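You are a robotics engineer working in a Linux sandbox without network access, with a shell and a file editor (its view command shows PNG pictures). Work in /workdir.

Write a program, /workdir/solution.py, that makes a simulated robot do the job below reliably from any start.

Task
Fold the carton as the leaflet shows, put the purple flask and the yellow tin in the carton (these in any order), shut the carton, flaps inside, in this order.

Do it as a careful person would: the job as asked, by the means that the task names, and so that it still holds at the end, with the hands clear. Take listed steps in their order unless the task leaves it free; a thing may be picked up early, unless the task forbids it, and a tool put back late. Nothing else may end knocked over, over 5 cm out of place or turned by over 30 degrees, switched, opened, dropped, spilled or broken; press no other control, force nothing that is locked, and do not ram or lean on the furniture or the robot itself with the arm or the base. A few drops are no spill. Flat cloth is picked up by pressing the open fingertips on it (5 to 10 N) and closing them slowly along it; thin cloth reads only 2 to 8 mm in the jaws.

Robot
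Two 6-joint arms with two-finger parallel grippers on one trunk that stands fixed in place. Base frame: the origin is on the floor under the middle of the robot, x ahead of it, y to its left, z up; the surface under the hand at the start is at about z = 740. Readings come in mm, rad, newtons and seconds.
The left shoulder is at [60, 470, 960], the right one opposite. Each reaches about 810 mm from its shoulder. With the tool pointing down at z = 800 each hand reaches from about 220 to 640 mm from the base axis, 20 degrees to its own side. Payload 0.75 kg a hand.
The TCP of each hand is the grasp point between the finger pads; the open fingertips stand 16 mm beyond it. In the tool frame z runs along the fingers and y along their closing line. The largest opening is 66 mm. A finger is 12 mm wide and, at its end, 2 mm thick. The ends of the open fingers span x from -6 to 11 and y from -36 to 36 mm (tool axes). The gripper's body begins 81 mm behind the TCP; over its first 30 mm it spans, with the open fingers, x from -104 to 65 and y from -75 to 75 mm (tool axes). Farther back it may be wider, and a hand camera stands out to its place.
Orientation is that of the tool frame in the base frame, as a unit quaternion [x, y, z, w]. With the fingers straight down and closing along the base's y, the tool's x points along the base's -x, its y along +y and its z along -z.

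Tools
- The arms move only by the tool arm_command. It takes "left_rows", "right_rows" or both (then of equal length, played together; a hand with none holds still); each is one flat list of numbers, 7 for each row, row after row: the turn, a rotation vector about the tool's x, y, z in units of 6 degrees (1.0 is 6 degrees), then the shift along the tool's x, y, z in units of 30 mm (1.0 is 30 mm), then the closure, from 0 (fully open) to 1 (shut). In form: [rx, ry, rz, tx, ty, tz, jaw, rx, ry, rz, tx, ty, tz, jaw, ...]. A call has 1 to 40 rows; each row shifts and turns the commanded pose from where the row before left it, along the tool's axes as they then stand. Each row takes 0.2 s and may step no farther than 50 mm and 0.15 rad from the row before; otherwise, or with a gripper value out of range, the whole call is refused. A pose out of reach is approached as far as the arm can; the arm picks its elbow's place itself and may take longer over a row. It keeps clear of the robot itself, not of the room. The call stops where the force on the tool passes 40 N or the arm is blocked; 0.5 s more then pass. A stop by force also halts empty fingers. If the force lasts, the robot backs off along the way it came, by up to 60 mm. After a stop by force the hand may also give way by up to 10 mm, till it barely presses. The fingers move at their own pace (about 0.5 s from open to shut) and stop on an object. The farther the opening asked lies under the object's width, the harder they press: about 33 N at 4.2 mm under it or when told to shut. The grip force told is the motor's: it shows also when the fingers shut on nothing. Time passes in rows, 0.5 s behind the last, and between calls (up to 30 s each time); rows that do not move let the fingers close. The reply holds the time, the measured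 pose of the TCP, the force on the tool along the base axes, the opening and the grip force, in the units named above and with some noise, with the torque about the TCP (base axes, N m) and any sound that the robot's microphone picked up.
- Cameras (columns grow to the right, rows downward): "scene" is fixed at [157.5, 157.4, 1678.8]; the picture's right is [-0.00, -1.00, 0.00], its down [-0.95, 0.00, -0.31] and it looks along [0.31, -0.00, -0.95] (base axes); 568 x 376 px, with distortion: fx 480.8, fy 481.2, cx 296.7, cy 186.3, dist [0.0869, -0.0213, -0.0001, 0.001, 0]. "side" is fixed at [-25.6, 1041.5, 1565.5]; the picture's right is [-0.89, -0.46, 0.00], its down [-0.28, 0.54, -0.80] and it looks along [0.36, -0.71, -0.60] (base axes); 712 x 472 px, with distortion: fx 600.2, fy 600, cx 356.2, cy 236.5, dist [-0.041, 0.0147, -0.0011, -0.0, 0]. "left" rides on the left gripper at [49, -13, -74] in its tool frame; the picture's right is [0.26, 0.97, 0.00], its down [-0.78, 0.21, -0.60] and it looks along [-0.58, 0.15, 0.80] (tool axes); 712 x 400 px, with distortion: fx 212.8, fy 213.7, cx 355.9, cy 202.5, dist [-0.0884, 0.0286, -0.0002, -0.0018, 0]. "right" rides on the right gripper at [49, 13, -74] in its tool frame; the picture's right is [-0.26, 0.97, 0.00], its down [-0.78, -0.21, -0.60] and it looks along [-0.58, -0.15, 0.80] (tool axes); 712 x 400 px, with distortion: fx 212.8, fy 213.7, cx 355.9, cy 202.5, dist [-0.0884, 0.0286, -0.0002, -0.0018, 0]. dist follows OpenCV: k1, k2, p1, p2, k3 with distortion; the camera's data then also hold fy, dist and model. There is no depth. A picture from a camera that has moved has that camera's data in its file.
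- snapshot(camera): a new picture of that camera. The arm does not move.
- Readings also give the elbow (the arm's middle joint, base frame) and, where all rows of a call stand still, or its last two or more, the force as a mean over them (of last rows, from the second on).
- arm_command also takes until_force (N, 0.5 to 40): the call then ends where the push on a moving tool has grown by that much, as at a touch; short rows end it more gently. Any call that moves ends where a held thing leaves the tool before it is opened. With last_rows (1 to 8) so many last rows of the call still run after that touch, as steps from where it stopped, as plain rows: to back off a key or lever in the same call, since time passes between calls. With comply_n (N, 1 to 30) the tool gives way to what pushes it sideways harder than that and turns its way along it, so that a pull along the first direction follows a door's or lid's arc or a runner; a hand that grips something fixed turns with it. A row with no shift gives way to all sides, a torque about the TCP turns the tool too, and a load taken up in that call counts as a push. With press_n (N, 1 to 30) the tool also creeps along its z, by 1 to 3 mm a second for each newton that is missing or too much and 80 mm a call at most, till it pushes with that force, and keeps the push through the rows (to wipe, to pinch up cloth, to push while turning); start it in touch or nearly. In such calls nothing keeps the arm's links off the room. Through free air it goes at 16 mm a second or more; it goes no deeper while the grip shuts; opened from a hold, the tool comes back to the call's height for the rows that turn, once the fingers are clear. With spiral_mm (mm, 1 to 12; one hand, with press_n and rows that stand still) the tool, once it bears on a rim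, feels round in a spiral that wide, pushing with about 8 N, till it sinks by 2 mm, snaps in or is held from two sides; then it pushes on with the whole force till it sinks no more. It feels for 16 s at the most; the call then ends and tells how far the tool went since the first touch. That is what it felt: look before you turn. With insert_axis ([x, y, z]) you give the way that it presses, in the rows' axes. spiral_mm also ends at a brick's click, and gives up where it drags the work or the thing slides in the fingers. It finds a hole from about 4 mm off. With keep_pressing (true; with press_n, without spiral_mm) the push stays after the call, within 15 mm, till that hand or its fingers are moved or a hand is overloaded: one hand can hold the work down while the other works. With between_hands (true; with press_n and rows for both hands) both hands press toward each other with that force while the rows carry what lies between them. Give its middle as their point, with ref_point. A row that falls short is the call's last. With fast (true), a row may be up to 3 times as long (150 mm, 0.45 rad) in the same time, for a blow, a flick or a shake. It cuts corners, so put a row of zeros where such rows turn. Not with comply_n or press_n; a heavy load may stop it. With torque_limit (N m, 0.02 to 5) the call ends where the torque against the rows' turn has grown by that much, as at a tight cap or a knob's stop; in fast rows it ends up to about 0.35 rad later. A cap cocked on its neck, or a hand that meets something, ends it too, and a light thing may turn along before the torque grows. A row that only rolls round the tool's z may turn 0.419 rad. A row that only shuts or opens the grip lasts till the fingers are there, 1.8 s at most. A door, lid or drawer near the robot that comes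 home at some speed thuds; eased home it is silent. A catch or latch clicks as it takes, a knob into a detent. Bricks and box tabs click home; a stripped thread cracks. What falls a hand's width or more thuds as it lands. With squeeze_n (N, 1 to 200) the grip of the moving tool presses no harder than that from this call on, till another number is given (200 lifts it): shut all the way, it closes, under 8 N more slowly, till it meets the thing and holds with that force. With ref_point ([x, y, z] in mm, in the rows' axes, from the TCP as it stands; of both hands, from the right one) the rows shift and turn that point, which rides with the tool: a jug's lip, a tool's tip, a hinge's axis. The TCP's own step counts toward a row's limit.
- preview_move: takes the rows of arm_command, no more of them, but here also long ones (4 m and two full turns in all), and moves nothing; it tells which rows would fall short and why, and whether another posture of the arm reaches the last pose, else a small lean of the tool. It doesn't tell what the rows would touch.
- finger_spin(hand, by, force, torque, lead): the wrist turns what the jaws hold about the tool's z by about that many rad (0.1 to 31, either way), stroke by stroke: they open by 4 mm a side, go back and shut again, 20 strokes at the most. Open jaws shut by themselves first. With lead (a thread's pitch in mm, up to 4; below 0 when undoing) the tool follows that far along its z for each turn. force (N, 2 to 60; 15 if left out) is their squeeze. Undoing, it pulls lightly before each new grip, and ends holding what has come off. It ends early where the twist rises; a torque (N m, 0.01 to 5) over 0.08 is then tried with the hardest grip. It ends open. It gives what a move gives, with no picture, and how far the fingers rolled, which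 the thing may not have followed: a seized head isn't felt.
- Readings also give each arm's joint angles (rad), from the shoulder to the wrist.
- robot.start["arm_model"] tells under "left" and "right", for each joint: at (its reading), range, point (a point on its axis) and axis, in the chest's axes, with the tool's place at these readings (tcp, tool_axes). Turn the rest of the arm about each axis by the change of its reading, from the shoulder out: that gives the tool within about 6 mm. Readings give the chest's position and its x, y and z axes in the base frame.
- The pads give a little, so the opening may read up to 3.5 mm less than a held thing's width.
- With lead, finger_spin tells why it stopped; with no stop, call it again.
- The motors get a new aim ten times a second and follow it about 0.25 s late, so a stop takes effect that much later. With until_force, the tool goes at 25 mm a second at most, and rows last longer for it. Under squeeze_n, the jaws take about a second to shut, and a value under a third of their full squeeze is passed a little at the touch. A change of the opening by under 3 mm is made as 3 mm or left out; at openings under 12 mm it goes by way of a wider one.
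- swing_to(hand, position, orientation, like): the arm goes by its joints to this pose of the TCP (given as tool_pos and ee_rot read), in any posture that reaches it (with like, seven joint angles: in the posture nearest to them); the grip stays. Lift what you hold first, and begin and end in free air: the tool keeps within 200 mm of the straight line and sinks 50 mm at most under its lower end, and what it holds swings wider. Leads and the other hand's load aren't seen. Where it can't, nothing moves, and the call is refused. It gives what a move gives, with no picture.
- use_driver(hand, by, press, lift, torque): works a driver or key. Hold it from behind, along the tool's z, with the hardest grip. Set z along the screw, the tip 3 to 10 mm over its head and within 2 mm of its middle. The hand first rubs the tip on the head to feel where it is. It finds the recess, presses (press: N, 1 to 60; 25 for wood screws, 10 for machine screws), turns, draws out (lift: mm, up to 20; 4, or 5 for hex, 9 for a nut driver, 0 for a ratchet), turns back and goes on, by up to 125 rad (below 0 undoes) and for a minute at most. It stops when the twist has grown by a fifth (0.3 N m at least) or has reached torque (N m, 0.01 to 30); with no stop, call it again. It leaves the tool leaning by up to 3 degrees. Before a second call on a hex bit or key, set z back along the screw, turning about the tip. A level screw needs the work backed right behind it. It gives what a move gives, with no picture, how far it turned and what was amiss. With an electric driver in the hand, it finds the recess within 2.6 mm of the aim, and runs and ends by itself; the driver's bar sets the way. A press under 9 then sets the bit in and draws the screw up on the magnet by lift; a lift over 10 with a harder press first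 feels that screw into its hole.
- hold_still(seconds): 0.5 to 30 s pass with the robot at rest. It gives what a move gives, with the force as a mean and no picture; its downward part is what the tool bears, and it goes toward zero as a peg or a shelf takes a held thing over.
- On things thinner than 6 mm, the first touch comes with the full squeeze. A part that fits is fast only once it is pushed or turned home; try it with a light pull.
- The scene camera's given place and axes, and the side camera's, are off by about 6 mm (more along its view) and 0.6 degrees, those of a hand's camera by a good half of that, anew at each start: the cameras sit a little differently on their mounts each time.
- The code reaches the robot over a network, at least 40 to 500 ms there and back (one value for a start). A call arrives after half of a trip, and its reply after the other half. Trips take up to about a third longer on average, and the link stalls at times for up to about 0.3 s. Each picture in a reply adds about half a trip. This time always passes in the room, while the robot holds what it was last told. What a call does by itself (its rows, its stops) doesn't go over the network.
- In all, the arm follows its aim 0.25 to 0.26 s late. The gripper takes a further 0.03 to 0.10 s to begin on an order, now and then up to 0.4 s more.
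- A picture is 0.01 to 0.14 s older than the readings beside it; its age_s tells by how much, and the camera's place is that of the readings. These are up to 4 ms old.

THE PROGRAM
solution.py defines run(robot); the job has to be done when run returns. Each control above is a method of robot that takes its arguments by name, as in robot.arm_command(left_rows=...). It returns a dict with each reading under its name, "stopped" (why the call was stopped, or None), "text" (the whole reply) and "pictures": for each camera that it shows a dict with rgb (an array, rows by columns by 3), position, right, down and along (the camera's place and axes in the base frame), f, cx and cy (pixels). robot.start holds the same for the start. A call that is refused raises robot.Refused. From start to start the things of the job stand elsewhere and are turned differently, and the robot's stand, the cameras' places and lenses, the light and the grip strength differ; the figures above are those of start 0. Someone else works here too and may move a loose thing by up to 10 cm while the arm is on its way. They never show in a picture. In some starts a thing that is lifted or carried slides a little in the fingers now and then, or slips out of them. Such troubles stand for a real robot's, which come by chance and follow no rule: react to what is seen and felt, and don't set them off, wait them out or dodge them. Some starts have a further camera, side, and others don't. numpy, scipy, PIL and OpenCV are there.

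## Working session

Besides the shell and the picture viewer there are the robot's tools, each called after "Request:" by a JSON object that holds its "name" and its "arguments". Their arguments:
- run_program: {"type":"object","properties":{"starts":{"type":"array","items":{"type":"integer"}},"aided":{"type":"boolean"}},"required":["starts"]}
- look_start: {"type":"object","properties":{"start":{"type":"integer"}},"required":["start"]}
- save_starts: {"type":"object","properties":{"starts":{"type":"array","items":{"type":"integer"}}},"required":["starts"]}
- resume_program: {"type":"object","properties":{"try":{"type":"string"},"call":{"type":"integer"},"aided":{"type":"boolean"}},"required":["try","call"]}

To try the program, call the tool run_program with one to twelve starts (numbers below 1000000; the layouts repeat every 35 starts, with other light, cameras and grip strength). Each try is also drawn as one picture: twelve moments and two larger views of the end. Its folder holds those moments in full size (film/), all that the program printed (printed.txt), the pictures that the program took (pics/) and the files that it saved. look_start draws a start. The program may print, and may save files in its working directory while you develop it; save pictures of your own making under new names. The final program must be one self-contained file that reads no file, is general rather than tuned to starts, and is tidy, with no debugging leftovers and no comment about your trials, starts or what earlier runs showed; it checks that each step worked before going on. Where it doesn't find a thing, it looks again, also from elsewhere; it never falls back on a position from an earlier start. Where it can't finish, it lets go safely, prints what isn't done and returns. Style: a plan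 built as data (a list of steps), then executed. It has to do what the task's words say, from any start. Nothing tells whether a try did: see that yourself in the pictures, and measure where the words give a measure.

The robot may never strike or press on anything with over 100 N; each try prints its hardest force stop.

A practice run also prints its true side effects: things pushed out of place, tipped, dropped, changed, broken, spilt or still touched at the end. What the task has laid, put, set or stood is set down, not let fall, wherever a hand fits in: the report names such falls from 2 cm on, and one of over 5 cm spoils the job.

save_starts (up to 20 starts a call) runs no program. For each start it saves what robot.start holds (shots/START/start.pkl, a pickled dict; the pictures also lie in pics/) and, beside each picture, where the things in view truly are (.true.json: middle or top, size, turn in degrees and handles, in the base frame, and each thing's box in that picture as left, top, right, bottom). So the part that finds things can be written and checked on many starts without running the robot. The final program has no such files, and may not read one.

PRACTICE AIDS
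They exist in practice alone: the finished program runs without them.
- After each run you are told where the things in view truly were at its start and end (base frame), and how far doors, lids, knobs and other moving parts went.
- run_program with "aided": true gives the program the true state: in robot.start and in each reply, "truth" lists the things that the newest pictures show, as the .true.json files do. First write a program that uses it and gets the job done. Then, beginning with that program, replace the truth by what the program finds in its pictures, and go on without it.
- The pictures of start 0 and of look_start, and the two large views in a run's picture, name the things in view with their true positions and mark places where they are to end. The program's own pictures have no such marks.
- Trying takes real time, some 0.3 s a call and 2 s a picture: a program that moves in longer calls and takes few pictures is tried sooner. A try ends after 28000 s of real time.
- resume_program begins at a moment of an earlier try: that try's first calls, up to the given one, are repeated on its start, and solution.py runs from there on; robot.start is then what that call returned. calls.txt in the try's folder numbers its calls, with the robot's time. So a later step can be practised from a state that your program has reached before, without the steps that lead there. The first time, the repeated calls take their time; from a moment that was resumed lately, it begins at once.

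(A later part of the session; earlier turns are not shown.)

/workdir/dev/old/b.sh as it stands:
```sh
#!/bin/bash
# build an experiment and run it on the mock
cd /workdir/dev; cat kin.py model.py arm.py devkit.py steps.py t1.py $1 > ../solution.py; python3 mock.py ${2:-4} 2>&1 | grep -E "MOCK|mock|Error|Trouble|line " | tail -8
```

```bash
cd /workdir; ls; wc -l src/*; cat dev/b.sh; cat dev/S
```

```text
__pycache__
dev
pics
runs
shots
solution.py
src
src_058
src_069
start0
tmp
   84 src/1_base.py
   93 src/2_things.py
  220 src/3_vision.py
  235 src/4_arm.py
  139 src/5_eyes.py
  226 src/6_hands.py
  509 src/7_job.py
   62 src/8_plan.py
 1568 total
#!/bin/bash
# dev build: b.sh [LAST] [TRUE_ANGLES] [RESUME] [extra.py]
cd /workdir; { cat src/[1-9]_*.py; echo "LAST, TRUE_ANGLES, RESUME = ${1:-99}, ${2:-False}, ${3:-None}"; cat dev/kit.py $4; } > solution.py; python3 -m py_compile solution.py
#!/bin/bash
# S RUN FROM TO : part of a log
awk "/STEP $2 /,/STEP $3 /" /workdir/runs/$1*/log.txt | cut -c1-${W:-170}
```

```bash
cd /workdir; cat src/1_*.py src/2_*.py
```

```text
"""Folds a mailer carton, puts the purple flask and the yellow tin in it and shuts it.

Lengths are in mm, forces in N and angles in degrees, but for the joints' (rad). In the carton's own frame the
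origin lies under the middle of its floor, Y points to the lid and X across, away from the robot.
"""
import copy
import math
import re
from collections import namedtuple

import cv2
import numpy as np
from scipy.optimize import least_squares
from scipy.spatial.transform import Rotation as Rot

X, Y, Z = np.eye(3)
TABLE = 740.0


class Trouble(Exception):
    """A step did not go as it should."""


def expect(condition, complaint):
    if not condition:
        raise Trouble(complaint)


# ---------------------------------------------------------------- geometry

def sin(angle):
    return np.sin(np.radians(angle))


def cos(angle):
    return np.cos(np.radians(angle))


def unit(v):
    return np.asarray(v, float) / np.linalg.norm(v)


def spun(vector):
    return cv2.Rodrigues(np.asarray(vector, float))[0]


def rot(axis, angle):
    return spun(unit(axis) * math.radians(angle))


def rotvec(R):
    return Rot.from_matrix(R).as_rotvec()


def squared_up(R):
    u, _, vt = np.linalg.svd(R)
    return u @ vt


def wrapped(angle):
    return (angle + 180) % 360 - 180


class Frame:
    """A place and heading on the table; called with points of its own, it gives them in the base frame."""

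    def __init__(self, x, y, yaw=0.0):
        self.x, self.y, self.yaw = x, y, wrapped(yaw)
        self.origin, self.R = np.array([x, y, TABLE]), rot(Z, yaw)

    def __call__(self, *P):
        return self.origin + np.array(P[0] if len(P) == 1 else P, float) @ self.R.T

    def local(self, P):
        return (P - self.origin) @ self.R

    def moved(self, dx, dy, dyaw=0.0):
        return Frame(self.x + dx, self.y + dy, self.yaw + dyaw)

    def toward(self, other, share):
        return self.moved(*share * np.array([other.x - self.x, other.y - self.y, wrapped(other.yaw - self.yaw)]))

    def off(self, other):
        return math.hypot(other.x - self.x, other.y - self.y), abs(wrapped(other.yaw - self.yaw))


# ---------------------------------------------------------------- the things' shapes

THICK = 2.8
HALF = THICK / 2

# An upright prism, hinged on its parent at a crease through point, from which it extends along way.
Part = namedtuple('Part', 'outline parent point way low high', defaults=(None, None, None, 0.0, THICK))


def mirrored(*half):
    return list(half) + [(-x, y) for x, y in reversed(half)]


def blank():
    parts = {
        'base': Part(mirrored((81.5, -74), (81.5, 74))),
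        'front': Part(mirrored((81.5, -112), (81.5, -74)), 'base', -74 * Y, -Y),
        'top': Part(mirrored((79, -119), (79, -112)), 'front', -112 * Y, -Y),
        'inner': Part(mirrored((28, -154), (29, -157.5), (61, -157.5), (62, -154), (76, -154), (78.5, -119)),
                      'top', -119 * Y, -Y),
        'back': Part(mirrored((81.5, 74), (81.5, 112)), 'base', 74 * Y, Y),
        'lid': Part(mirrored((77, 112), (77, 250)), 'back', 112 * Y, Y),
        'flap': Part(mirrored((73, 250), (61, 280)), 'lid', 250 * Y, Y),
    }
    for s, where in ((1, 'far'), (-1, 'near')):
        def flipped(*points):
            return [(s * x, y) for x, y in points]
        side = where + ' side'
        parts[side] = Part(flipped((81.5, -71), (119.5, -71), (119.5, 71), (81.5, 71)), 'base', 81.5 * s * X, s * X)
        parts[where + ' front ear'] = Part(
            flipped((84.5, -118.5), (107.5, -118.5), (118, -99), (118, -71), (84.5, -71)), side, -71 * Y, -Y)
        parts[where + ' back ear'] = Part(
            flipped((84.5, 117), (107.5, 117), (118, 98), (118, 71), (84.5, 71)), side, 71 * Y, Y)
        parts[where + ' wing'] = Part(
            flipped((77, 119), (85, 122.5), (92, 129), (99, 139), (106.5, 153), (106.5, 231), (77, 244)),
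            'lid', 77 * s * X, s * X)
    return parts


FLASK = {'body': Part(mirrored((18, -31), (21, -28), (21, 27), (17, 31)), high=26),
         'cap': Part(mirrored((9, 31), (9, 56)), low=6, high=20)}
TIN = {'body': Part([(26.5 * cos(a), 26.5 * sin(a)) for a in range(0, 360, 15)], high=26)}


class Thing:
    """Hinged prisms with a place on the table, their outlines kept as close-set points."""

    def __init__(self, name, parts):
        self.name, self.parts = name, parts
        self.frame, self.angles = None, dict.fromkeys(parts, 0.0)
        rows = []
        for k, part in enumerate(parts.values()):
            corners = np.array(part.outline, float)
            for a, b in zip(corners, np.roll(corners, -1, 0)):
                n = max(1, round(np.linalg.norm(b - a) / 4))
                rows += [(k, i > 0 or n == 1, *a + (b - a) * i / n, *unit(b - a), part.low, part.high) for i in range(n)]
        rows = np.array(rows)
        self.owner, self.plain = rows[:, 0].astype(int), rows[:, 1] > 0
        self.flat = np.array([rows[:, [2, 3, 6]], rows[:, [2, 3, 7]], np.c_[rows[:, 2:4] + rows[:, 4:6], rows[:, 6]]])

    def borne_by(self, *names):
        """Tells for each point whether it moves with one of these hinges."""
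        names = set(names)
        for name, part in self.parts.items():
            if part.parent in names:
                names.add(name)
        return np.array([name in names for name in self.parts])[self.owner]

    def shape(self, angles=None):
        """The points of the lower faces, of the upper faces and a step along the outline, in the thing's frame."""
        angles, placed = {**self.angles, **(angles or {})}, {}
        for name, part in self.parts.items():
            R, t = placed.get(part.parent, (np.eye(3), np.zeros(3)))
            if part.parent:
                T = spun(math.radians(angles[name]) * np.array([part.way[1], -part.way[0], 0]))
                pivot = part.point + HALF * Z
                R, t = R @ T, t + R @ (pivot - T @ pivot)
            placed[name] = R, t
        R, t = (np.array(v)[self.owner] for v in zip(*placed.values()))
        return np.einsum('nij,knj->kni', R, self.flat) + t

    def draw(self, uv, size, chosen=None):
        """The mask of the parts whose lower and upper outlines lie at these pixels."""
        mask = np.zeros(size, np.uint8)
        for k, part in enumerate(self.parts.values()):
            own = self.owner == k
            if chosen is None or chosen[own][0]:
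                for s in np.linspace(0, 1, 2 + int((part.high - part.low) / 6)):
                    outline = np.clip(uv[0, own] * (1 - s) + uv[1, own] * s, -3000, 3000)
                    cv2.fillPoly(mask, [np.round(outline * 8).astype(np.int32)], 1, shift=3)
        return mask
```

```bash
cd /workdir; cat src/3_*.py src/4_*.py
```

```text
# ---------------------------------------------------------------- pictures

class Map:
    """A grid over the table; rows run along the base's x, columns along its y."""

    def __init__(self, x, y, pitch):
        self.corner, self.pitch = np.array([x[0], y[0]]), pitch
        self.x, self.y = np.meshgrid(np.arange(*x, pitch), np.arange(*y, pitch), indexing='ij')
        self.size = self.x.shape

    def points(self, height=0.0):
        return np.stack([self.x, self.y, np.full(self.size, TABLE + height)], -1)

    def cells(self, P):
        return ((P[..., :2] - self.corner) / self.pitch)[..., ::-1]

    def cover(self, areas, frame):
        """The cells within any of these rectangles of a frame."""
        x, y, _ = np.moveaxis(frame.local(self.points()), 2, 0)
        return np.any([(x0 <= x) & (x <= x1) & (y0 <= y) & (y <= y1) for x0, x1, y0, y1 in areas], 0)

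    def clearance(self, taken):
        """How far each cell is from the taken ones; below zero within them."""
        outside, inside = (cv2.distanceTransform(mask.astype(np.uint8), cv2.DIST_L2, 5) for mask in (~taken, taken))
        return (outside - inside) * self.pitch


def sample(image, uv):
    uv = np.asarray(uv, np.float32)
    shape, uv = uv.shape[:-1], uv.reshape(-1, uv.shape[-2], 2)
    values = cv2.remap(image.astype(np.float32, copy=False), uv[..., 0], uv[..., 1], cv2.INTER_LINEAR)
    return values.reshape(shape + image.shape[2:])


def grown(mask, cells):
    return cv2.dilate(mask.astype(np.uint8), cv2.getStructuringElement(cv2.MORPH_ELLIPSE, (2 * cells + 1,) * 2))


class View:
    """A picture with its camera (R's rows: right, down, along) and its colours, judged against the table's."""

    def __init__(self, picture, pose=None, fingers=()):
        self.p, self.R = pose or self.given(picture)
        self.focus = np.array([picture['f'], picture.get('fy', picture['f'])])
        self.middle = np.array([picture['cx'], picture['cy']])
        self.dist = np.array(picture.get('dist', np.zeros(5)), float)
        self.rgb = cv2.GaussianBlur(np.asarray(picture['rgb'], np.float32), (0, 0), .7) + 3
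        self.size = self.rgb.shape[:2]
        logs = np.log(self.rgb)
        tones = np.dstack([logs[..., 0] - logs[..., 1], logs[..., 2] - logs[..., 1], logs[..., 1]])
        red, blue, light = np.moveaxis(tones - self.table_tone(tones), 2, 0)
        hidden = np.zeros(self.size, np.uint8)
        for finger in fingers:
            cv2.fillConvexPoly(hidden, cv2.convexHull(self.project(finger).astype(np.int32)), 1)
        light = self.light = np.where((grown(hidden, 12) > 0) & (light < -.35), -9, light)
        self.table = (red < .12) & (blue > -.3) & (blue < .3 + .2 * light) & (light > -1.2) & (self.rgb[..., 0] < 238)
        self.card = (red > .16) & (blue < -.03) & (blue > -.3 - red) & (light > -1.2)
        self.yellow = ~self.table & (blue < -.03 - red) & ((red < .45) | (blue < -1)) & (light > -1.2)
        self.purple = (red + blue > .42) & (blue > .03) & (blue < red + .05) & (abs(light + 3) < 2.8)
        self.pale = ~self.table & ~self.card & (light > -.3)

    @staticmethod
    def given(picture):
        axes = np.array([picture['right'], picture['down'], picture['along']], float)
        return np.array(picture['position'], float), squared_up(axes)

    def table_tone(self, tones):
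        """The table and the card make two peaks in redness, a known way apart."""
        seen = sample(tones, self.project(Map((230, 570), (-130, 340), 4).points())).reshape(-1, 3)
        seen = seen[seen[:, 2] > 4.3]
        trial = np.arange(-.3, .04, .01)
        near = [np.exp(-((seen[:, :1] - trial - lead) / .04) ** 2).sum(0) for lead in (0, .32)]
        best = trial[np.argmax(np.sqrt(near[0]) + .6 * np.sqrt(near[1]))]
        table = seen[abs(seen[:, 0] - best) < .05]
        return np.median(table, 0) if len(table) > 30 else np.array([best if len(seen) > 30 else -.15, -.16, 5])

    def project(self, P, twist=None):
        p, R = (self.p, self.R) if twist is None else self.twisted(twist)
        c = (P - p) @ R.T
        xy = c[..., :2] / np.maximum(c[..., 2:], np.linalg.norm(c[..., :2], axis=-1, keepdims=True) / 3 + 1e-6)
        x, y = xy[..., 0], xy[..., 1]
        k1, k2, p1, p2, k3 = self.dist
        r2 = x * x + y * y
        s = np.minimum(r2, 4.5)
        gain = 1 + s * (k1 + s * (k2 + s * k3))
        return self.middle + self.focus * np.stack([x * gain + 2 * p1 * x * y + p2 * (r2 + 2 * x * x),
                                                    y * gain + 2 * p2 * x * y + p1 * (r2 + 2 * y * y)], -1)

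    def twisted(self, twist):
        return self.p + twist[:3], self.R @ spun(twist[3:]).T

    def placed(self, p, R):
        view = copy.copy(self)
        view.p, view.R = p, R
        return view

    def matter(self, thing):
        """How much each pixel speaks for being part of the thing, from -1 to 1."""
        if thing.name == 'carton':
            return self.card.astype(np.float32) - self.table
        if thing.name == 'yellow tin':
            votes = np.select([self.yellow, self.table | self.purple, self.card, self.pale], [1, -1, -.6, .6], -.2)
        else:
            votes = np.select([self.purple, self.table, self.yellow, self.card, self.pale], [1, -1, 0, -.6, .7], .1)
        return votes.astype(np.float32)


def search(view, thing, guess, span, turns):
    """The frame within span of the guess whose silhouette best covers the thing's colours, and how well (to 1)."""
    shape = thing.shape()[:2]
    radius = np.linalg.norm(shape[..., :2], axis=-1).max() + 20
    pitch, level = max(1.5, radius / 80), shape[..., 2].mean()
    wide = Map((guess.x - radius - span, guess.x + radius + span), (guess.y - radius - span, guess.y + radius + span), pitch)
    own = Map((guess.x - radius, guess.x + radius), (guess.y - radius, guess.y + radius), pitch)
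    matter = sample(view.matter(thing), view.project(wide.points(level)))
    found = []
    for turn in turns:
        rays = guess.moved(0, 0, turn)(shape) - view.p
        mask = thing.draw(own.cells(view.p + rays * (TABLE + level - view.p[2]) / np.minimum(rays[..., 2:], -5)), own.size)
        rim = grown(mask, 7) - grown(mask, 1)
        stencil = (.6 * mask / max(mask.sum(), 1) - .4 * rim / max(rim.sum(), 1)).astype(np.float32)
        _, score, _, (column, row) = cv2.minMaxLoc(cv2.matchTemplate(matter, stencil, cv2.TM_CCORR))
        found.append((score, guess.moved(row * pitch - span, column * pitch - span, turn)))
    score, frame = max(found, key=lambda pair: pair[0])
    return frame, score


Fit = namedtuple('Fit', 'frame angles twist shift covariance agreed denied')


def fit(view, thing, frame, camera_doubt, frame_doubt, angle_doubts={}, ignored=(), steps=(2, 1, 1, .5)):
    """Draws the thing's silhouette onto its border with the table, by moving camera, thing and hinges.

    Each may move as far as its doubt: a matrix that makes the camera's twist, the others' standard deviations.
    """
    hinges, angles, n = list(angle_doubts), thing.angles, 6
    used = thing.plain & ~thing.borne_by(*ignored)
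    matter = view.matter(thing)
    inside = matter > 0 if thing.name == 'carton' else ~view.table
    layers = np.dstack([inside, view.table, view.rgb]).astype(np.float32)

    def state(x):
        bent = {h: angles[h] + angle_doubts[h] * v for h, v in zip(hinges, x[n + 3:])}
        return frame.moved(*x[n:n + 3] * frame_doubt), {**angles, **bent}, camera_doubt @ x[:n]

    def pixels(x):
        place, bent, twist = state(x)
        return view.project(place(thing.shape(bent)), twist)

    x = np.zeros(n + 3 + len(hinges))
    for step in steps:
        uv = pixels(x)
        face, index, normal = silhouette(view, thing, uv, used)
        if len(index) < 8:
            return Fit(frame, angles, np.zeros(6), np.zeros(6), np.eye(6), 0, 0)
        at = uv[face, index]
        miss, found = border(layers, at, normal, step)
        slopes = np.array([((pixels(x + .01 * d)[face, index] - at) * normal).sum(1) / .01 for d in np.eye(len(x))]).T
        change, noise = np.zeros(len(x)), max(1.5 * step, .7)
        for scale in (6, 3, 1.5, 1, 1):
            weight = found / (1 + ((slopes @ change - miss) / noise / scale) ** 2) / (2 * noise) ** 2
            information = slopes.T * weight @ slopes + np.eye(len(x))
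            change = np.linalg.solve(information, slopes.T @ (weight * miss) - x)
        x += change
    agreed = found & (abs(slopes @ change - miss) < 1.5)
    within, beyond = (sample(np.dstack([matter, view.light]), at + d * normal) for d in (-5, 5))
    denied = (within[:, 0] < -.5) | (beyond[:, 0] > .5) & (abs(within[:, 1] - beyond[:, 1]) < .15)
    denied = len(np.unique(at[denied & ~agreed] // 5, axis=0))
    return Fit(*state(x), x[:6], np.linalg.inv(information)[:6, :6], agreed.sum(), denied)


def silhouette(view, thing, uv, used):
    """The outline points that border on the background: their face, their number and the way out of the thing."""
    along = uv[2] - uv[0]
    across = along[:, ::-1] * [1, -1] / (np.linalg.norm(along, axis=1, keepdims=True) + 1e-9)
    index, normal = np.tile(np.arange(len(across)), 2), np.r_[across, -across]
    face = (((uv[1] - uv[0])[index] * normal).sum(1) > 0).astype(int)
    at, mask = uv[face, index], thing.draw(uv, view.size)
    keep = used[index] & (at > 3).all(1) & (at < np.array(view.size[::-1]) - 4).all(1)
    keep &= sample(mask, at + 2.5 * normal) + sample(mask, at + 5 * normal) < .1
    return face[keep], index[keep], normal[keep]


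def border(layers, at, normal, step, count=11):
    """How far along each normal the thing's colour gives way to the table's, and whether it does."""
    lag = max(1, round(2 / step))
    k = np.arange(-count - lag - 1, count + lag + 2)
    profile = sample(layers, at[:, None] + normal[:, None] * (k * step)[:, None])
    inside, table, rgb = profile[..., 0], profile[..., 1], profile[..., 2:]

    def shifted(values, by):
        return values[:, lag + 1 + by:lag + 2 + by + 2 * count]
    gate = (shifted(inside, -lag) + shifted(inside, -lag - 1) > 1.2) & (shifted(table, lag) + shifted(table, lag + 1) > 1.2)
    rise = np.linalg.norm(shifted(rgb, 1) - shifted(rgb, -1), axis=2)
    turning = .3 + np.maximum(shifted(table, lag // 2 + 1) - shifted(table, -(lag // 2) - 1), 0)
    score = gate * rise * turning * np.exp(-.5 * np.linspace(-1, 1, 2 * count + 1) ** 2)
    best, rows = np.clip(score.argmax(1), 1, 2 * count - 1), np.arange(len(at))
    a, b, c = (rise[rows, best + d] for d in (-1, 0, 1))
    fine = np.clip(.5 * (a - c) / np.minimum(a - 2 * b + c, -1e-6), -1, 1)
    return (best - count + fine) * step, score[rows, best] > 0


def best_angle(view, thing, name, angles):
    """That angle of a hinge at which the parts on it best cover the card's colour and follow the picture's edges."""
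    moving, matter = thing.borne_by(name), view.matter(thing)
    own = thing.plain & (thing.owner == list(thing.parts).index(name))
    others = thing.draw(view.project(thing.frame(thing.shape()[:2])), view.size, ~moving)
    light = np.where(view.light > -9, view.light, np.nan).astype(np.float32)
    scores = []
    for angle in angles:
        uv = view.project(thing.frame(thing.shape({name: angle})))
        covered = (thing.draw(uv, view.size, moving) > others) * matter
        along = uv[2, own] - uv[0, own]
        length = np.linalg.norm(along, axis=1, keepdims=True) + 1e-9
        across = along[:, ::-1] * [1, -1] / length
        rise = [np.nan_to_num(abs(sample(light, at + 1.2 * across) - sample(light, at - 1.2 * across))) for at in uv[:2, own]]
        scores.append(covered.sum() / length.mean() ** 2 / 16 + np.tanh(np.array(rise) / .08).sum() / 2)
    return float(angles[np.argmax(scores)])


# ---------------------------------------------------------------- the arms

HANDS = ('left', 'right')
JOINTS = [0, 1, 3, 4, 5, 6]
OPENING = 66.0
TIP = np.array([2.5, 0, 16])
FINGER = np.array([(x, y, z) for z, xs, ys in ((16, (-3, 8), (0, 2)), (-50, (-15, 22), (-3, 38)), (-75, (-25, 22), (-5, 45)))
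                   for x in xs for y in ys], float)

# Per joint: stiffness (N m/rad), sag under the arm's weight (rad/N m), the friction's dead band (rad, and rad/N m),
# the give that the readings miss (rad/N m) and the load's share in turning the friction round.
STIFF = np.array([150, 265, 240, 55, 90, 15.])
SAG = np.array([0, 2.4, 1.5, 5, 2, 0]) / 1000
BAND = np.array([3, 8, 4, 3, 4.6, 3.8]) / 1000
BAND_LOAD = np.array([0, 1.2, 1, 0, 0, 0]) / 1000
FLEX = np.radians([0, -.025, .06, .1, .05, 0])
GIVE = np.array([1, 1, 1.5, 2, 2, 2]) / 1000


def attitude(toward, tilt, camera):
    """The tool leans by tilt from straight down, its fingers toward one way, its camera on another side."""
    z = unit(toward) * sin(tilt) - Z * cos(tilt)
    x = unit(camera - z * np.dot(camera, z))
    return np.column_stack([x, np.cross(z, x), z])


def fingertip(R, way, gap=OPENING):
    """The inner edge of the end of that finger which lies toward way, in the tool's frame."""
    return TIP + np.sign(R[:, 1] @ way) * gap / 2 * Y


class Chain:
    """An arm's kinematics."""

    def __init__(self, model, chest):
        self.at = np.array(model['at'])[JOINTS]
        self.range = np.array(model['range'])[JOINTS]
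        self.point = np.array(model['point'])[JOINTS] + chest
        self.axis = np.array([unit(model['axis'][j]) for j in JOINTS])
        self.tcp = np.array(model['tcp']) + chest
        self.R = squared_up(np.array(model['tool_axes']).T)

    def forward(self, q):
        """The tool's place and axes, its Jacobian and a point of each joint."""
        R, t, points, axes = np.eye(3), np.zeros(3), np.empty((6, 3)), np.empty((6, 3))
        for j in range(6):
            points[j], axes[j] = R @ self.point[j] + t, R @ self.axis[j]
            R = R @ spun(self.axis[j] * (q[j] - self.at[j]))
            t = points[j] - R @ self.point[j]
        p = R @ self.tcp + t
        return p, R @ self.R, np.vstack([np.cross(axes, p - points).T, axes.T]), points

    def inverse(self, p, R, q):
        scale = np.array([1, 1, 1, 200, 200, 200.])
        for _ in range(60):
            p1, R1, J, _ = self.forward(q)
            miss = np.r_[p - p1, cv2.Rodrigues(R @ R1.T)[0].ravel()] * scale
            if np.linalg.norm(miss) < .02:
                break
            J = J * scale[:, None]
            step = np.linalg.solve(J.T @ J + 20 * np.eye(6), J.T @ miss)
            q = np.clip(q + step / max(1, np.abs(step).max() / .3), *self.range.T)
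        return q, np.linalg.norm(miss)

    def weight(self, q):
        """The torques (N m) that the arm's own weight puts on its joints."""
        _, R, J, points = self.forward(q)
        shoulder, elbow, wrist = points[[1, 2, 4]]
        places = np.array([shoulder, shoulder + .74 * (elbow - shoulder), elbow + .35 * (wrist - elbow),
                           elbow + .84 * (wrist - elbow), wrist + R[:, 2] * 47, wrist + R[:, 2] * 95 - R[:, 0] * 12])
        masses = np.array([0, .8, .79, .32, .41, .75])[:, None]
        moment = np.cumsum((masses * places)[::-1], 0)[::-1] - np.cumsum(masses[::-1], 0)[::-1] * points
        return -9.81e-3 * (J[3] * moment[:, 1] - J[4] * moment[:, 0])


class Arm:
    """Turns wishes for a point of the tool (place, force) into rows, allowing for sag, friction and give."""

    def __init__(self, name, start):
        self.name, self.side = name, 1 if name == 'left' else -1
        self.chain = Chain(start['arm_model'][name], np.array(start['chest position']))
        self.calibrated, self.offset, self.way, self.wrench, self.load = np.zeros((5, 6))
        self.tip, self.gap, self.clench, self.rows = TIP, OPENING, OPENING, []
        (p, R), (eye, axes) = self.read(start), View.given(start['pictures'][name])
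        self.given_mount = self.mount = R.T @ (eye - p), axes @ R
        self.aim, self.sent = self.q, (p, R, 0)

    def read(self, reply):
        p, R = np.array(reply[self.name + '_tool_pos']), Rot.from_quat(reply[self.name + '_ee_rot']).as_matrix()
        self.q = self.chain.inverse(p, R, np.array(reply[self.name + '_joint angles'])[JOINTS])[0]
        self.opening = reply[self.name + '_opening']
        return p, R

    def pose(self, q):
        return self.chain.forward(q + self.offset + FLEX * self.chain.weight(q))[:3]

    def wish(self):
        p, R, _ = self.pose(self.aim)
        return p + R @ self.tip

    def stretch(self, P, R):
        """How far from its shoulder, seen from above, the wrist is when the fingertips are at P."""
        return np.linalg.norm((P - 216 * R[:, 2] - self.chain.point[1])[..., :2], axis=-1)

    def solve(self, p, R, q):
        q, miss = self.chain.inverse(p, R, q + self.offset)
        q = q - self.offset
        return q - FLEX * self.chain.weight(q), miss

    def posture(self, p, R):
        way = p - 200 * R[:, 2] - self.chain.point[1]
        waist = -self.side * math.atan2(way[1], way[0])
        found = [self.solve(p, R, np.array([waist, .5, 1.5, a, .9, b])) for a in (-.8, .8) for b in (-1.5, 1.5)]
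        return min([q for q, miss in found if miss < 1 and q[4] > 0], key=lambda q: abs(q[3]) + .3 * abs(q[5]), default=None)

    def jaw(self):
        return np.clip(1 - min(self.gap, self.clench) / OPENING, 0, 1)

    def row(self, q, gap, wrench):
        _, R, J, _ = self.chain.forward(q)
        g = self.chain.weight(q)
        load = J.T @ np.r_[wrench[:3] / 1000, wrench[3:] + np.cross(R @ self.tip, wrench[:3]) / 1000]
        self.way = np.clip(self.way + (q - self.aim + GIVE * (load - self.load)) / .0007, -1, 1)
        self.aim, self.gap, self.wrench, self.load = q, gap, wrench, load
        p1, R1 = self.chain.forward(q - SAG * g + (BAND + BAND_LOAD * np.abs(g)) * self.way + load / STIFF)[:2]
        p0, R0, _ = self.rows[-1] if self.rows else self.sent
        spin = rotvec(R0.T @ R1)
        n = int(max(np.linalg.norm(spin) / .145, np.linalg.norm(p1 - p0) / 48)) + 1
        self.rows += [(p0 + (p1 - p0) * s, R0 @ spun(spin * s), self.jaw()) for s in np.arange(1, n + 1) / n]

    def to(self, P=None, R=None, tip=None, gap=None, force=None, twist=0.0, step=20, rows=1):
        """Queues a straight move of the tool's point tip to P, the force on the work changing evenly."""
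        p0, R0, _ = self.pose(self.aim)
        tip0, gap0, wrench0 = self.tip, self.gap, self.wrench
        gap = gap0 if gap is None else gap
        if tip is None:
            tip = tip0 * [1, (gap + 1e-6) / (gap0 + 1e-6), 1]
        else:
            tip0 = np.array(tip, float) * [1, (gap0 + 1e-6) / (gap + 1e-6), 1]
        P0 = p0 + R0 @ tip0
        P, R = P0 if P is None else P, R0 if R is None else R
        wrench = wrench0 if force is None else np.r_[force, 0, 0, twist]
        spin = rotvec(R0.T @ R)
        n = math.ceil(max(rows, np.linalg.norm(P - P0) / step, np.linalg.norm(spin) / .08,
                          np.linalg.norm(wrench - wrench0) / 4) - 1e-6)
        for s in np.arange(1, n + 1) / n:
            Rk, self.tip = R0 @ spun(spin * s), tip0 + (tip - tip0) * s
            q, miss = self.solve(P0 + (P - P0) * s - Rk @ self.tip, Rk, self.aim)
            expect(miss < 1, f'the {self.name} hand cannot reach {P.round()}')
            self.row(q, gap0 + (gap - gap0) * s, wrench0 + (wrench - wrench0) * s)

    def swing(self, P, R, tip=TIP, gap=OPENING):
        """Queues a move through free air along which the joints turn evenly."""
        self.tip = np.array(tip, float)
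        q0, q1 = self.aim, self.posture(P - R @ self.tip, R)
        expect(q1 is not None, f'the {self.name} hand cannot reach {P.round()}')
        n = math.ceil(max(1, np.abs((q1 - q0) / [.07, .07, .08, .12, .12, .12]).max()))
        for s in np.arange(1, n + 1) / n:
            self.row(q0 + (q1 - q0) * s, gap, np.zeros(6))

    def wait(self, rows):
        self.rows += [(*(self.rows[-1] if self.rows else self.sent)[:2], self.jaw())] * rows

    def encode(self, rows):
        flat = []
        for p, R, jaw in rows:
            p0, R0, _ = self.sent
            flat += [*np.degrees(rotvec(R0.T @ R)) / 6, *R0.T @ (p - p0) / 30, jaw]
            self.sent = p, R, jaw
        return [float(v) for v in flat]


class Rig:
    """Both arms and the link to the robot."""

    def __init__(self, robot):
        self.robot, self.clicks = robot, 0
        self.arms = [Arm(name, robot.start) for name in HANDS]

    def listen(self, reply):
        self.clicks += len(re.findall(r'\bclick\b', reply['text']))
        return reply

    def read(self, reply):
        self.listen(reply)
        for arm in self.arms:
            arm.read(reply)

    def command(self, arm, p, R):
        """Makes this the pose that the arm's next rows count from."""
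        arm.sent = p, R, arm.jaw()
        self.read(self.robot.swing_to(hand=arm.name, position=p.tolist(), orientation=Rot.from_matrix(R).as_quat().tolist(),
                                      like=np.insert(arm.q, 2, 0).tolist()))

    def anchor(self):
        """Drops what is queued and starts afresh from where the hands are."""
        for arm in self.arms:
            arm.aim, arm.rows = arm.q, []
            arm.way, arm.wrench, arm.load = np.zeros((3, 6))
            self.command(arm, *arm.chain.forward(arm.q - SAG * arm.chain.weight(arm.q))[:2])

    def align(self):
        n = max(len(arm.rows) for arm in self.arms)
        for arm in self.arms:
            arm.wait(n - len(arm.rows))
        return n

    def play(self, carrying=False, **options):
        """Sends the queued rows. Card that gives way in the jaws stops a call; the rest is then sent again."""
        moving = [arm for arm in self.arms if arm.rows]
        n, first, rows = self.align(), 0, {}
        for arm in self.arms:
            rows[arm], arm.rows = arm.rows, []
        while first < n:
            reply = self.robot.arm_command(
                **{arm.name + '_rows': arm.encode(rows[arm][first:first + 40]) for arm in moving}, **options)
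            self.read(reply)
            if 'left the tool' in (reply['stopped'] or '') and not carrying:
                first += max(int(re.search(r'row (\d+)', reply['text'])[1]) - 1, 1)
                for arm in self.arms:
                    self.command(arm, *rows[arm][first - 1][:2])
            else:
                expect(not reply['stopped'], f"a move was cut short: {reply['stopped']}")
                expect('out of reach' not in reply['text'], 'a move went out of reach')
                first += 40

    def pause(self, seconds):
        self.play()
        self.read(self.robot.hold_still(seconds=seconds))

    def picture(self, camera):
        self.play()
        return self.listen(self.robot.snapshot(camera=camera))['pictures'][camera]
```

```bash
cd /workdir; cat src/5_*.py src/6_*.py
```

```text
# ---------------------------------------------------------------- keeping track of things

SLACK = np.radians([.2, .2, .25, .35, .3, .7])
CORNER = np.array([7.3, OPENING / 2, 16])

# One picture of the flat blank: the joints, and the camera's pose in the carton's frame with its covariance.
Sighting = namedtuple('Sighting', 'arm q view p R covariance')


def eye_jacobian(arm, q):
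    _, R, J = arm.pose(q)
    return np.vstack([J[:3] + np.cross(J[3:].T, R @ arm.mount[0]).T, J[3:]])


def finger_corners(arm, views):
    """Where a corner of each open fingertip lies in this hand's pictures."""
    background, lens = np.max([view.rgb[..., 1] for view in views], 0), views[0].placed(*arm.given_mount)
    found = []
    for mirror in ([1, 1, 1], [1, -1, 1]):
        corner, *edges = lens.project((CORNER + [[0, 0, 0], [-5, 0, 0], [1, 1.5, -5]]) * mirror)
        uv = corner + np.dstack(np.meshgrid(*[np.arange(-32, 32, .25)] * 2))
        patch = sample(background, uv)
        _, labels, stats, _ = cv2.connectedComponentsWithStats((patch < np.percentile(patch, [2, 70]).mean()).astype(np.uint8))
        finger = uv[labels == 1 + stats[1:, cv2.CC_STAT_AREA].argmax()]
        found.append(finger[(finger @ sum(unit(corner - edge) for edge in edges)).argmax()])
    return np.array(found)


def calibrate(arms, sightings, guess):
    """Finds the joints' offsets, the cameras' mounts and the blank's place that best explain the sightings."""
    doubt = np.r_[np.tile(np.r_[np.radians([1.2, .8, .8, 2.5, 1.2, 2.5]), [3.5] * 3, [.006] * 3], 2), 15, 15, 1.5]
    views = {arm: [s.view for s in sightings if s.arm is arm] for arm in arms}
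    corners = {arm: finger_corners(arm, views[arm]) for arm in arms}
    bent, weights = [s.q + FLEX * s.arm.chain.weight(s.q) for s in sightings], []
    for s in sightings:
        J = eye_jacobian(s.arm, s.q) * SLACK * .6
        weights.append(np.linalg.inv(np.linalg.cholesky(.3 * s.covariance + J @ J.T + np.diag([.2] * 3 + [.001] * 3) ** 2)))

    def adopt(z):
        x = z * doubt
        for arm, own in zip(arms, x[:24].reshape(2, 12)):
            arm.calibrated = arm.offset = own[:6]
            arm.mount = arm.given_mount[0] + own[6:9], spun(own[9:]) @ arm.given_mount[1]
        return guess.moved(*x[24:])

    def misses(z):
        frame, parts = adopt(z), [z]
        for s, q, weight in zip(sightings, bent, weights):
            p, R = s.arm.chain.forward(q + s.arm.offset)[:2]
            turn = cv2.Rodrigues(R @ s.arm.mount[1].T @ s.R @ frame.R.T)[0].ravel()
            parts.append(weight @ np.r_[p + R @ s.arm.mount[0] - frame(s.p), turn])
        for arm in arms:
            seen = views[arm][0].placed(*arm.mount).project(CORNER * [[1, 1, 1], [1, -1, 1]])
            parts.append((seen - corners[arm]).ravel() / .6)
        return np.concatenate(parts)

    best = least_squares(misses, np.zeros(len(doubt)), loss='soft_l1', f_scale=2)
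    expect(np.median(abs(best.fun)) < 1.5, 'the pictures of the blank do not agree')
    return adopt(best.x)


class Eyes:
    """Knows where the carton and the things for it are, how far its creases are bent and where the table is free."""

    def __init__(self, rig):
        self.rig, self.twist, self.confirmed = rig, np.zeros(6), False
        self.carton, self.tin, self.flask = Thing('carton', blank()), Thing('yellow tin', TIN), Thing('purple flask', FLASK)
        self.room = Map((150, 750), (-500, 560), 4)
        self.free = np.zeros(self.room.size, bool)

    def fixed_view(self, camera='scene'):
        view = View(self.rig.picture(camera))
        return view.placed(*view.twisted(self.twist)) if camera == 'scene' else view

    def hand_view(self, arm):
        picture = self.rig.picture(arm.name)
        eye, axes = View.given(picture)
        R = axes.T @ arm.given_mount[1]
        arm.q, arm.offset = arm.chain.inverse(eye - R @ arm.given_mount[0], R, arm.q)[0], arm.calibrated
        p, R, _ = arm.pose(arm.q)
        fingers = [p + ((FINGER + arm.opening / 2 * Y) * [1, s, 1]) @ R.T for s in (1, -1)]
        return View(picture, (p + R @ arm.mount[0], arm.mount[1] @ R.T), fingers)

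    def spot(self, view, thing, guess=Frame(450, 0), span=300):
        """Looks for a thing within span of the guess and tells whether it is there."""
        turns, fine = ([0], [0]) if thing is self.tin else (range(0, 360, 6), range(-5, 6))
        if thing is self.carton and thing.frame:
            turns = thing.frame.yaw - guess.yaw + np.arange(-72, 73, 6)
        frame, score = search(view, thing, search(view, thing, guess, span, turns)[0], 8, fine)
        if score > .5:
            thing.frame = frame
            if thing is self.carton:
                self.follow(view, np.zeros((6, 6)), steps=(1, 1, .5, .5))
        return score > .5

    def sight(self, arm):
        """Takes the camera's pose from a picture of the flat blank, if that shows it well."""
        view, doubt = self.hand_view(arm), np.diag([15] * 3 + [.07] * 3)
        frame = search(view, self.carton, self.carton.frame, 40, range(-8, 9, 2))[0]
        found = fit(view, self.carton, frame, doubt, np.zeros(3), steps=(6, 6, 4, 3, 2, 1, 1, .5, .5))
        if found.agreed > 50 and found.denied < .1 * found.agreed:
            p, R = view.twisted(found.twist)
            return Sighting(arm, arm.q, view, frame.local(p), R @ frame.R, doubt @ found.covariance @ doubt)

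    def follow(self, view, camera_doubt, unsure=(), steps=(4, 3, 2, 1, 1, .5)):
        """Brings the carton's place up to date from a view; gives the fit, or None if the view does not show it."""
        bent = {name: 3 for name, angle in self.carton.angles.items() if angle and name not in unsure}
        found = fit(view, self.carton, self.carton.frame, camera_doubt, np.array([4, 4, 1.5]), bent, unsure, steps)
        if found.agreed > 15 and found.denied < .3 * found.agreed and found.frame.off(self.carton.frame)[0] < 12:
            self.carton.frame = found.frame
            return found

    def look(self, arm, *unsure):
        """Finds the carton with a hand's camera, and so also where that hand is; gives the view.

        A view that shows too little of it is passed over only where other cameras have confirmed its place.
        """
        view = self.hand_view(arm)
        found = self.follow(view, eye_jacobian(arm, arm.q) * SLACK, unsure)
        if not found:
            expect(self.confirmed, f'the {arm.name} camera does not show the carton')
            return view
        arm.offset = arm.calibrated + found.shift * SLACK
        return view.placed(*view.twisted(found.twist))

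    def measure(self, view, name, low=0, high=135):
        """Finds how far a crease is bent."""
        self.carton.angles[name] = best_angle(view, self.carton, name, np.arange(low, high + 1, 1.5))
        return self.carton.angles[name]

    def chart(self, view):
        """Adds the bare table that this view shows to the free room, with what the job's own things cover."""
        bare = view.table.copy()
        for thing in (self.carton, self.tin, self.flask):
            bare |= grown(thing.draw(view.project(thing.frame(thing.shape()[:2])), view.size), 5) > 0
        seen = sample(bare, view.project(self.room.points())) > .5
        self.free |= grown(1 - grown(seen, 1), 1) == 0


# ---------------------------------------------------------------- what the hands can do

class Crease(namedtuple('Crease', 'name point out width stiff', defaults=(4.5,))):
    """A point of a crease and the panel beyond it; stiff is the push at its edge per 100 degrees."""

    def axes(self, angle):
        return self.out * cos(angle) + Z * sin(angle), Z * cos(angle) - self.out * sin(angle)

    def outside(self, angle, reach):
        """The point of the panel's outer face that far from the crease."""
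        along, across = self.axes(angle)
        return self.point + Z * HALF + along * reach - across * HALF


class Hands:
    """Moves that the job's steps are made of."""

    def __init__(self, robot):
        self.rig = Rig(robot)
        self.eyes = Eyes(self.rig)
        self.left, self.right = self.rig.arms
        self.angles = self.eyes.carton.angles

    @property
    def frame(self):
        return self.eyes.carton.frame

    def other(self, arm):
        return self.right if arm is self.left else self.left

    def nearer(self, P):
        return self.left if P[1] > 0 else self.right

    def rise(self, arm, height):
        if arm.wrench.any():
            arm.to(force=[0, 0, 0])
        P = arm.wish()
        if P[2] < TABLE + height - 5:
            arm.to(np.r_[P[:2], TABLE + height], step=15)

    def park(self, *arms):
        """Takes the hands, one after the other, up and out to their own sides."""
        for arm in arms:
            P = np.array([330, arm.side * 470, TABLE + 230])
            if np.linalg.norm(arm.wish() - P) > 30:
                self.rig.align()
                self.rise(arm, 120)
                arm.swing(P, attitude(X, 0, -X))
        self.rig.align()

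    def views(self):
        """Views of the whole work place, for as long as they are asked for: the fixed cameras', then the hands'."""
        self.park(*self.rig.arms)
        for camera in ('scene', 'side'):
            if camera in self.rig.robot.start['pictures']:
                yield self.eyes.fixed_view(camera)
        for x in (330, 440):
            for arm in self.rig.arms:
                arm.swing(np.array([x, arm.side * 90, TABLE + 230]), attitude(X, 18, -X))
                arm.wait(2)
                view = self.eyes.hand_view(arm)
                self.park(arm)
                yield view

    def find(self, *things):
        for view in self.views():
            things = [thing for thing in things if not self.eyes.spot(view, thing)]
            if not things:
                return view
        raise Trouble(f'the {things[0].name} is not to be seen')

    def hover(self, spot, camera=None):
        """Brings the nearer hand's camera over a spot of the carton, the other hand being parked."""
        arm = self.nearer(self.frame(*spot, 0))
        camera = arm.side * Y if camera is None else camera
        self.rig.align()
        self.rise(arm, 120)
        arm.swing(self.frame(*spot, 135), self.frame.R @ attitude(-camera, 10, camera))
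        arm.wait(2)
        return arm

    def inspect(self, spot, names, camera=None):
        """Looks how far these creases are bent; the hands must be off the carton."""
        self.park(self.other(self.nearer(self.frame(*spot, 0))))
        arm = self.hover(spot, camera)
        view = self.eyes.look(arm, *names)
        self.park(arm)
        return [self.eyes.measure(view, name) for name in names]

    def hold(self, arm, spot, tilt=45, gap=OPENING, press=20):
        """Presses both fingertips on the carton, coming from the arm's own side."""
        R = attitude(-arm.side * Y, tilt, arm.side * Y)
        arm.swing(self.frame(*spot, 110), rot(Z, np.clip(self.frame.yaw, -6, 6)) @ R, [8, 0, 16], gap)
        arm.to(self.frame(*spot, 50))
        arm.wait(2)
        self.eyes.look(arm)
        arm.to(self.frame(*spot, 15), rot(Z, np.clip(self.frame.yaw, -6, 6)) @ R)
        arm.to(self.frame(*spot, THICK), step=4)
        arm.to(force=-press * Z)
        self.rig.align()

    def prise(self, arm, c, camera, peak):
        """Lifts a flat panel a little: one finger pins the card, the other squeezes the edge and the hand rolls."""
        f, out = self.frame, self.frame.R @ c.out
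        edge = f(c.outside(0, c.width))

        def hand(roll, gap, way):
            R = f.R @ attitude(c.out, roll, camera)
            return R, fingertip(R, way, gap), gap

        arm.to(edge + 5 * out + 8 * Z, *hand(-5, OPENING, out))
        arm.to(edge + 5 * out, step=4)
        arm.to(force=-4 * Z)
        arm.to(edge, force=-4 * Z - 4 * out, step=2)
        arm.to(force=-18 * Z - 4 * out)
        for k in range(1, 9):
            arm.to(edge, *hand(-5 + .8 * k, OPENING - 3.2 * k, out))
            arm.wait(2)
            self.rig.play(squeeze_n=11)
            gripped = arm.opening > arm.gap + 2.5
            if gripped:
                break
        if gripped:
            pin, lead = c.outside(0, c.width - arm.opening) + Z * THICK, .8 * k - 2.8
            arm.clench = arm.opening - 10
            for angle in np.linspace(0, peak, peak // 6 + 1):
                v = c.outside(angle, c.width) - pin
                roll = math.degrees(math.atan2(v[2], v @ c.out)) + .4 * (angle == 0) + lead
                arm.to(f(pin), *hand(roll, np.linalg.norm(v), -out), force=-20 * Z - 8 * out, rows=2)
            arm.wait(10)
            self.rig.play()
            gripped = arm.opening > arm.clench + 1.5
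        arm.clench = OPENING
        arm.to(gap=min(arm.opening + 3, OPENING), force=-6 * Z, rows=4)
        arm.to(gap=OPENING, rows=4)
        arm.to(edge + 5 * out + (4 + c.width * sin(peak)) * Z, force=[0, 0, 0], tip=hand(0, OPENING, out)[1])
        self.rig.play()
        arm.to(edge + 6 * out + 25 * Z, *hand(-5, OPENING, out))
        arm.wait(2)
        self.rig.play(squeeze_n=200)
        return gripped

    def lift_edge(self, arm, c, camera, peak=30):
        """Comes to a panel's edge and sees to it that a fingertip fits under it."""
        R = self.frame.R @ attitude(c.out, -5, camera)
        arm.swing(self.frame(c.outside(0, c.width + 6) + 100 * Z), R, fingertip(R, self.frame.R @ c.out))
        arm.to(self.frame(c.outside(0, c.width + 6) + 25 * Z))
        arm.wait(2)
        self.eyes.look(arm)
        for _ in range(3):
            if self.angles[c.name] > 8:
                return
            if self.prise(arm, c, camera, peak):
                self.angles[c.name] = 12
            self.eyes.look(arm)
        expect(self.angles[c.name] > 8, f'the edge of the {c.name} does not come up')

    def sweep(self, arm, c, hand, first, last):
        """Carries a raised panel from one angle to another with a fingertip that comes from under its edge."""
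        f, most = self.frame, c.width / 2 - 6
        for angle in np.linspace(first, last, int(abs(last - first) / 7) + 2):
            along, across = c.axes(angle)
            depth = np.interp(angle, [45, 80], [min(c.outside(first, c.width)[2], most), most])
            P = c.outside(angle, c.width) - depth * (Z + c.out * .17 if angle < 80 else along)
            force = c.stiff * angle / 100 * across - np.interp(angle, [10, 40, 75], [5, 4, 0]) * along
            arm.to(f(P), *hand(angle), force=f.R @ force * (last > first), step=6, rows=6 if angle == first < last else 1)

    def overbend(self, arm, c, hand, peak):
        """Bends a raised panel so far past its place, and so long, that it springs back to that place."""
        f, holder, first = self.frame, self.other(arm), min(self.angles[c.name], 60)
        peak += 8 * (first > 30)
        holder.to(force=-20 * Z + 3 * f.R @ c.out)
        arm.to(f(c.outside(0, c.width + 6) + 8 * Z), *hand(first))
        arm.to(f(c.outside(0, c.width + 4) + Z), step=2)
        self.sweep(arm, c, hand, first, peak)
        self.rig.pause(5)
        self.sweep(arm, c, hand, peak, .55 * peak)
        arm.to(arm.wish() + f.R @ c.out * 6)
        self.rise(arm, 70)
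        holder.to(force=-20 * Z)
        self.angles[c.name] = .63 * (peak - 12)
        self.rig.play()

    def open_hand(self, c, camera):
        """For sweep: the outer of the open fingers pushes, the other one stands over the carton."""
        def hand(angle):
            R = self.frame.R @ rot(np.cross(camera, Z), np.interp(angle, [15, 70], [0, 15])) @ attitude(-c.out, 6, camera)
            return R, fingertip(R, self.frame.R @ c.out), OPENING
        return hand

    def shut_hand(self, arm, c, camera):
        """For sweep: the shut fingers push from outside. The hand is first turned that way."""
        def hand(angle):
            R = self.frame.R @ attitude(-c.out, np.interp(angle, [30, 100], [30, 40]), camera)
            return R, TIP, 0
        arm.to(self.frame(c.outside(0, c.width + 12) + 45 * Z))
        arm.swing(self.frame(c.outside(0, c.width + 12) + 40 * Z), *hand(0))
        return hand

    def turn_ear(self, arm, s, peak):
        """Bends the ear at this arm's end of a side wall (s: 1 for the far one); the other finger backs that wall."""
        t = arm.side

        def pose(angle, wide=0, backed=False):
            R = self.frame.R @ rot(Y, 6 * (s < 0)) @ attitude(-t * Y, 18, -t * Y)
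            pivot = np.array([s * np.interp(angle, [90, 130], [86, 82]), t * 71, 22])
            along, across = t * Y * cos(angle) - s * X * sin(angle), -t * Y * sin(angle) - s * X * cos(angle)
            P = pivot + along * (34 - .105 * angle) - across * 7.4 + s * X * (2.5 + wide)
            gap = np.interp(angle, [112, 140], [94, 82.4]) - s * P[0] if angle > 90 else 20 + angle / 9
            gap = 81.5 - s * P[0] if backed else gap
            return self.frame(P), R, fingertip(R, -s * self.frame.R[:, 0], gap), gap

        _, *hand = pose(0, 12)
        arm.swing(self.frame(55 * s, 105 * t, 95), *hand)
        arm.wait(2)
        self.eyes.look(arm)
        arm.to(pose(0, 12)[0] + 40 * Z)
        arm.to(*pose(0, 12), step=12)
        for angle in np.linspace(0, peak, 16):
            arm.to(*pose(angle))
        self.rig.pause(5)
        for angle in (140, 128, 116, 105, 95, 85, 75):
            arm.to(*pose(angle, backed=True), rows=2)
        self.rise(arm, 80)
```

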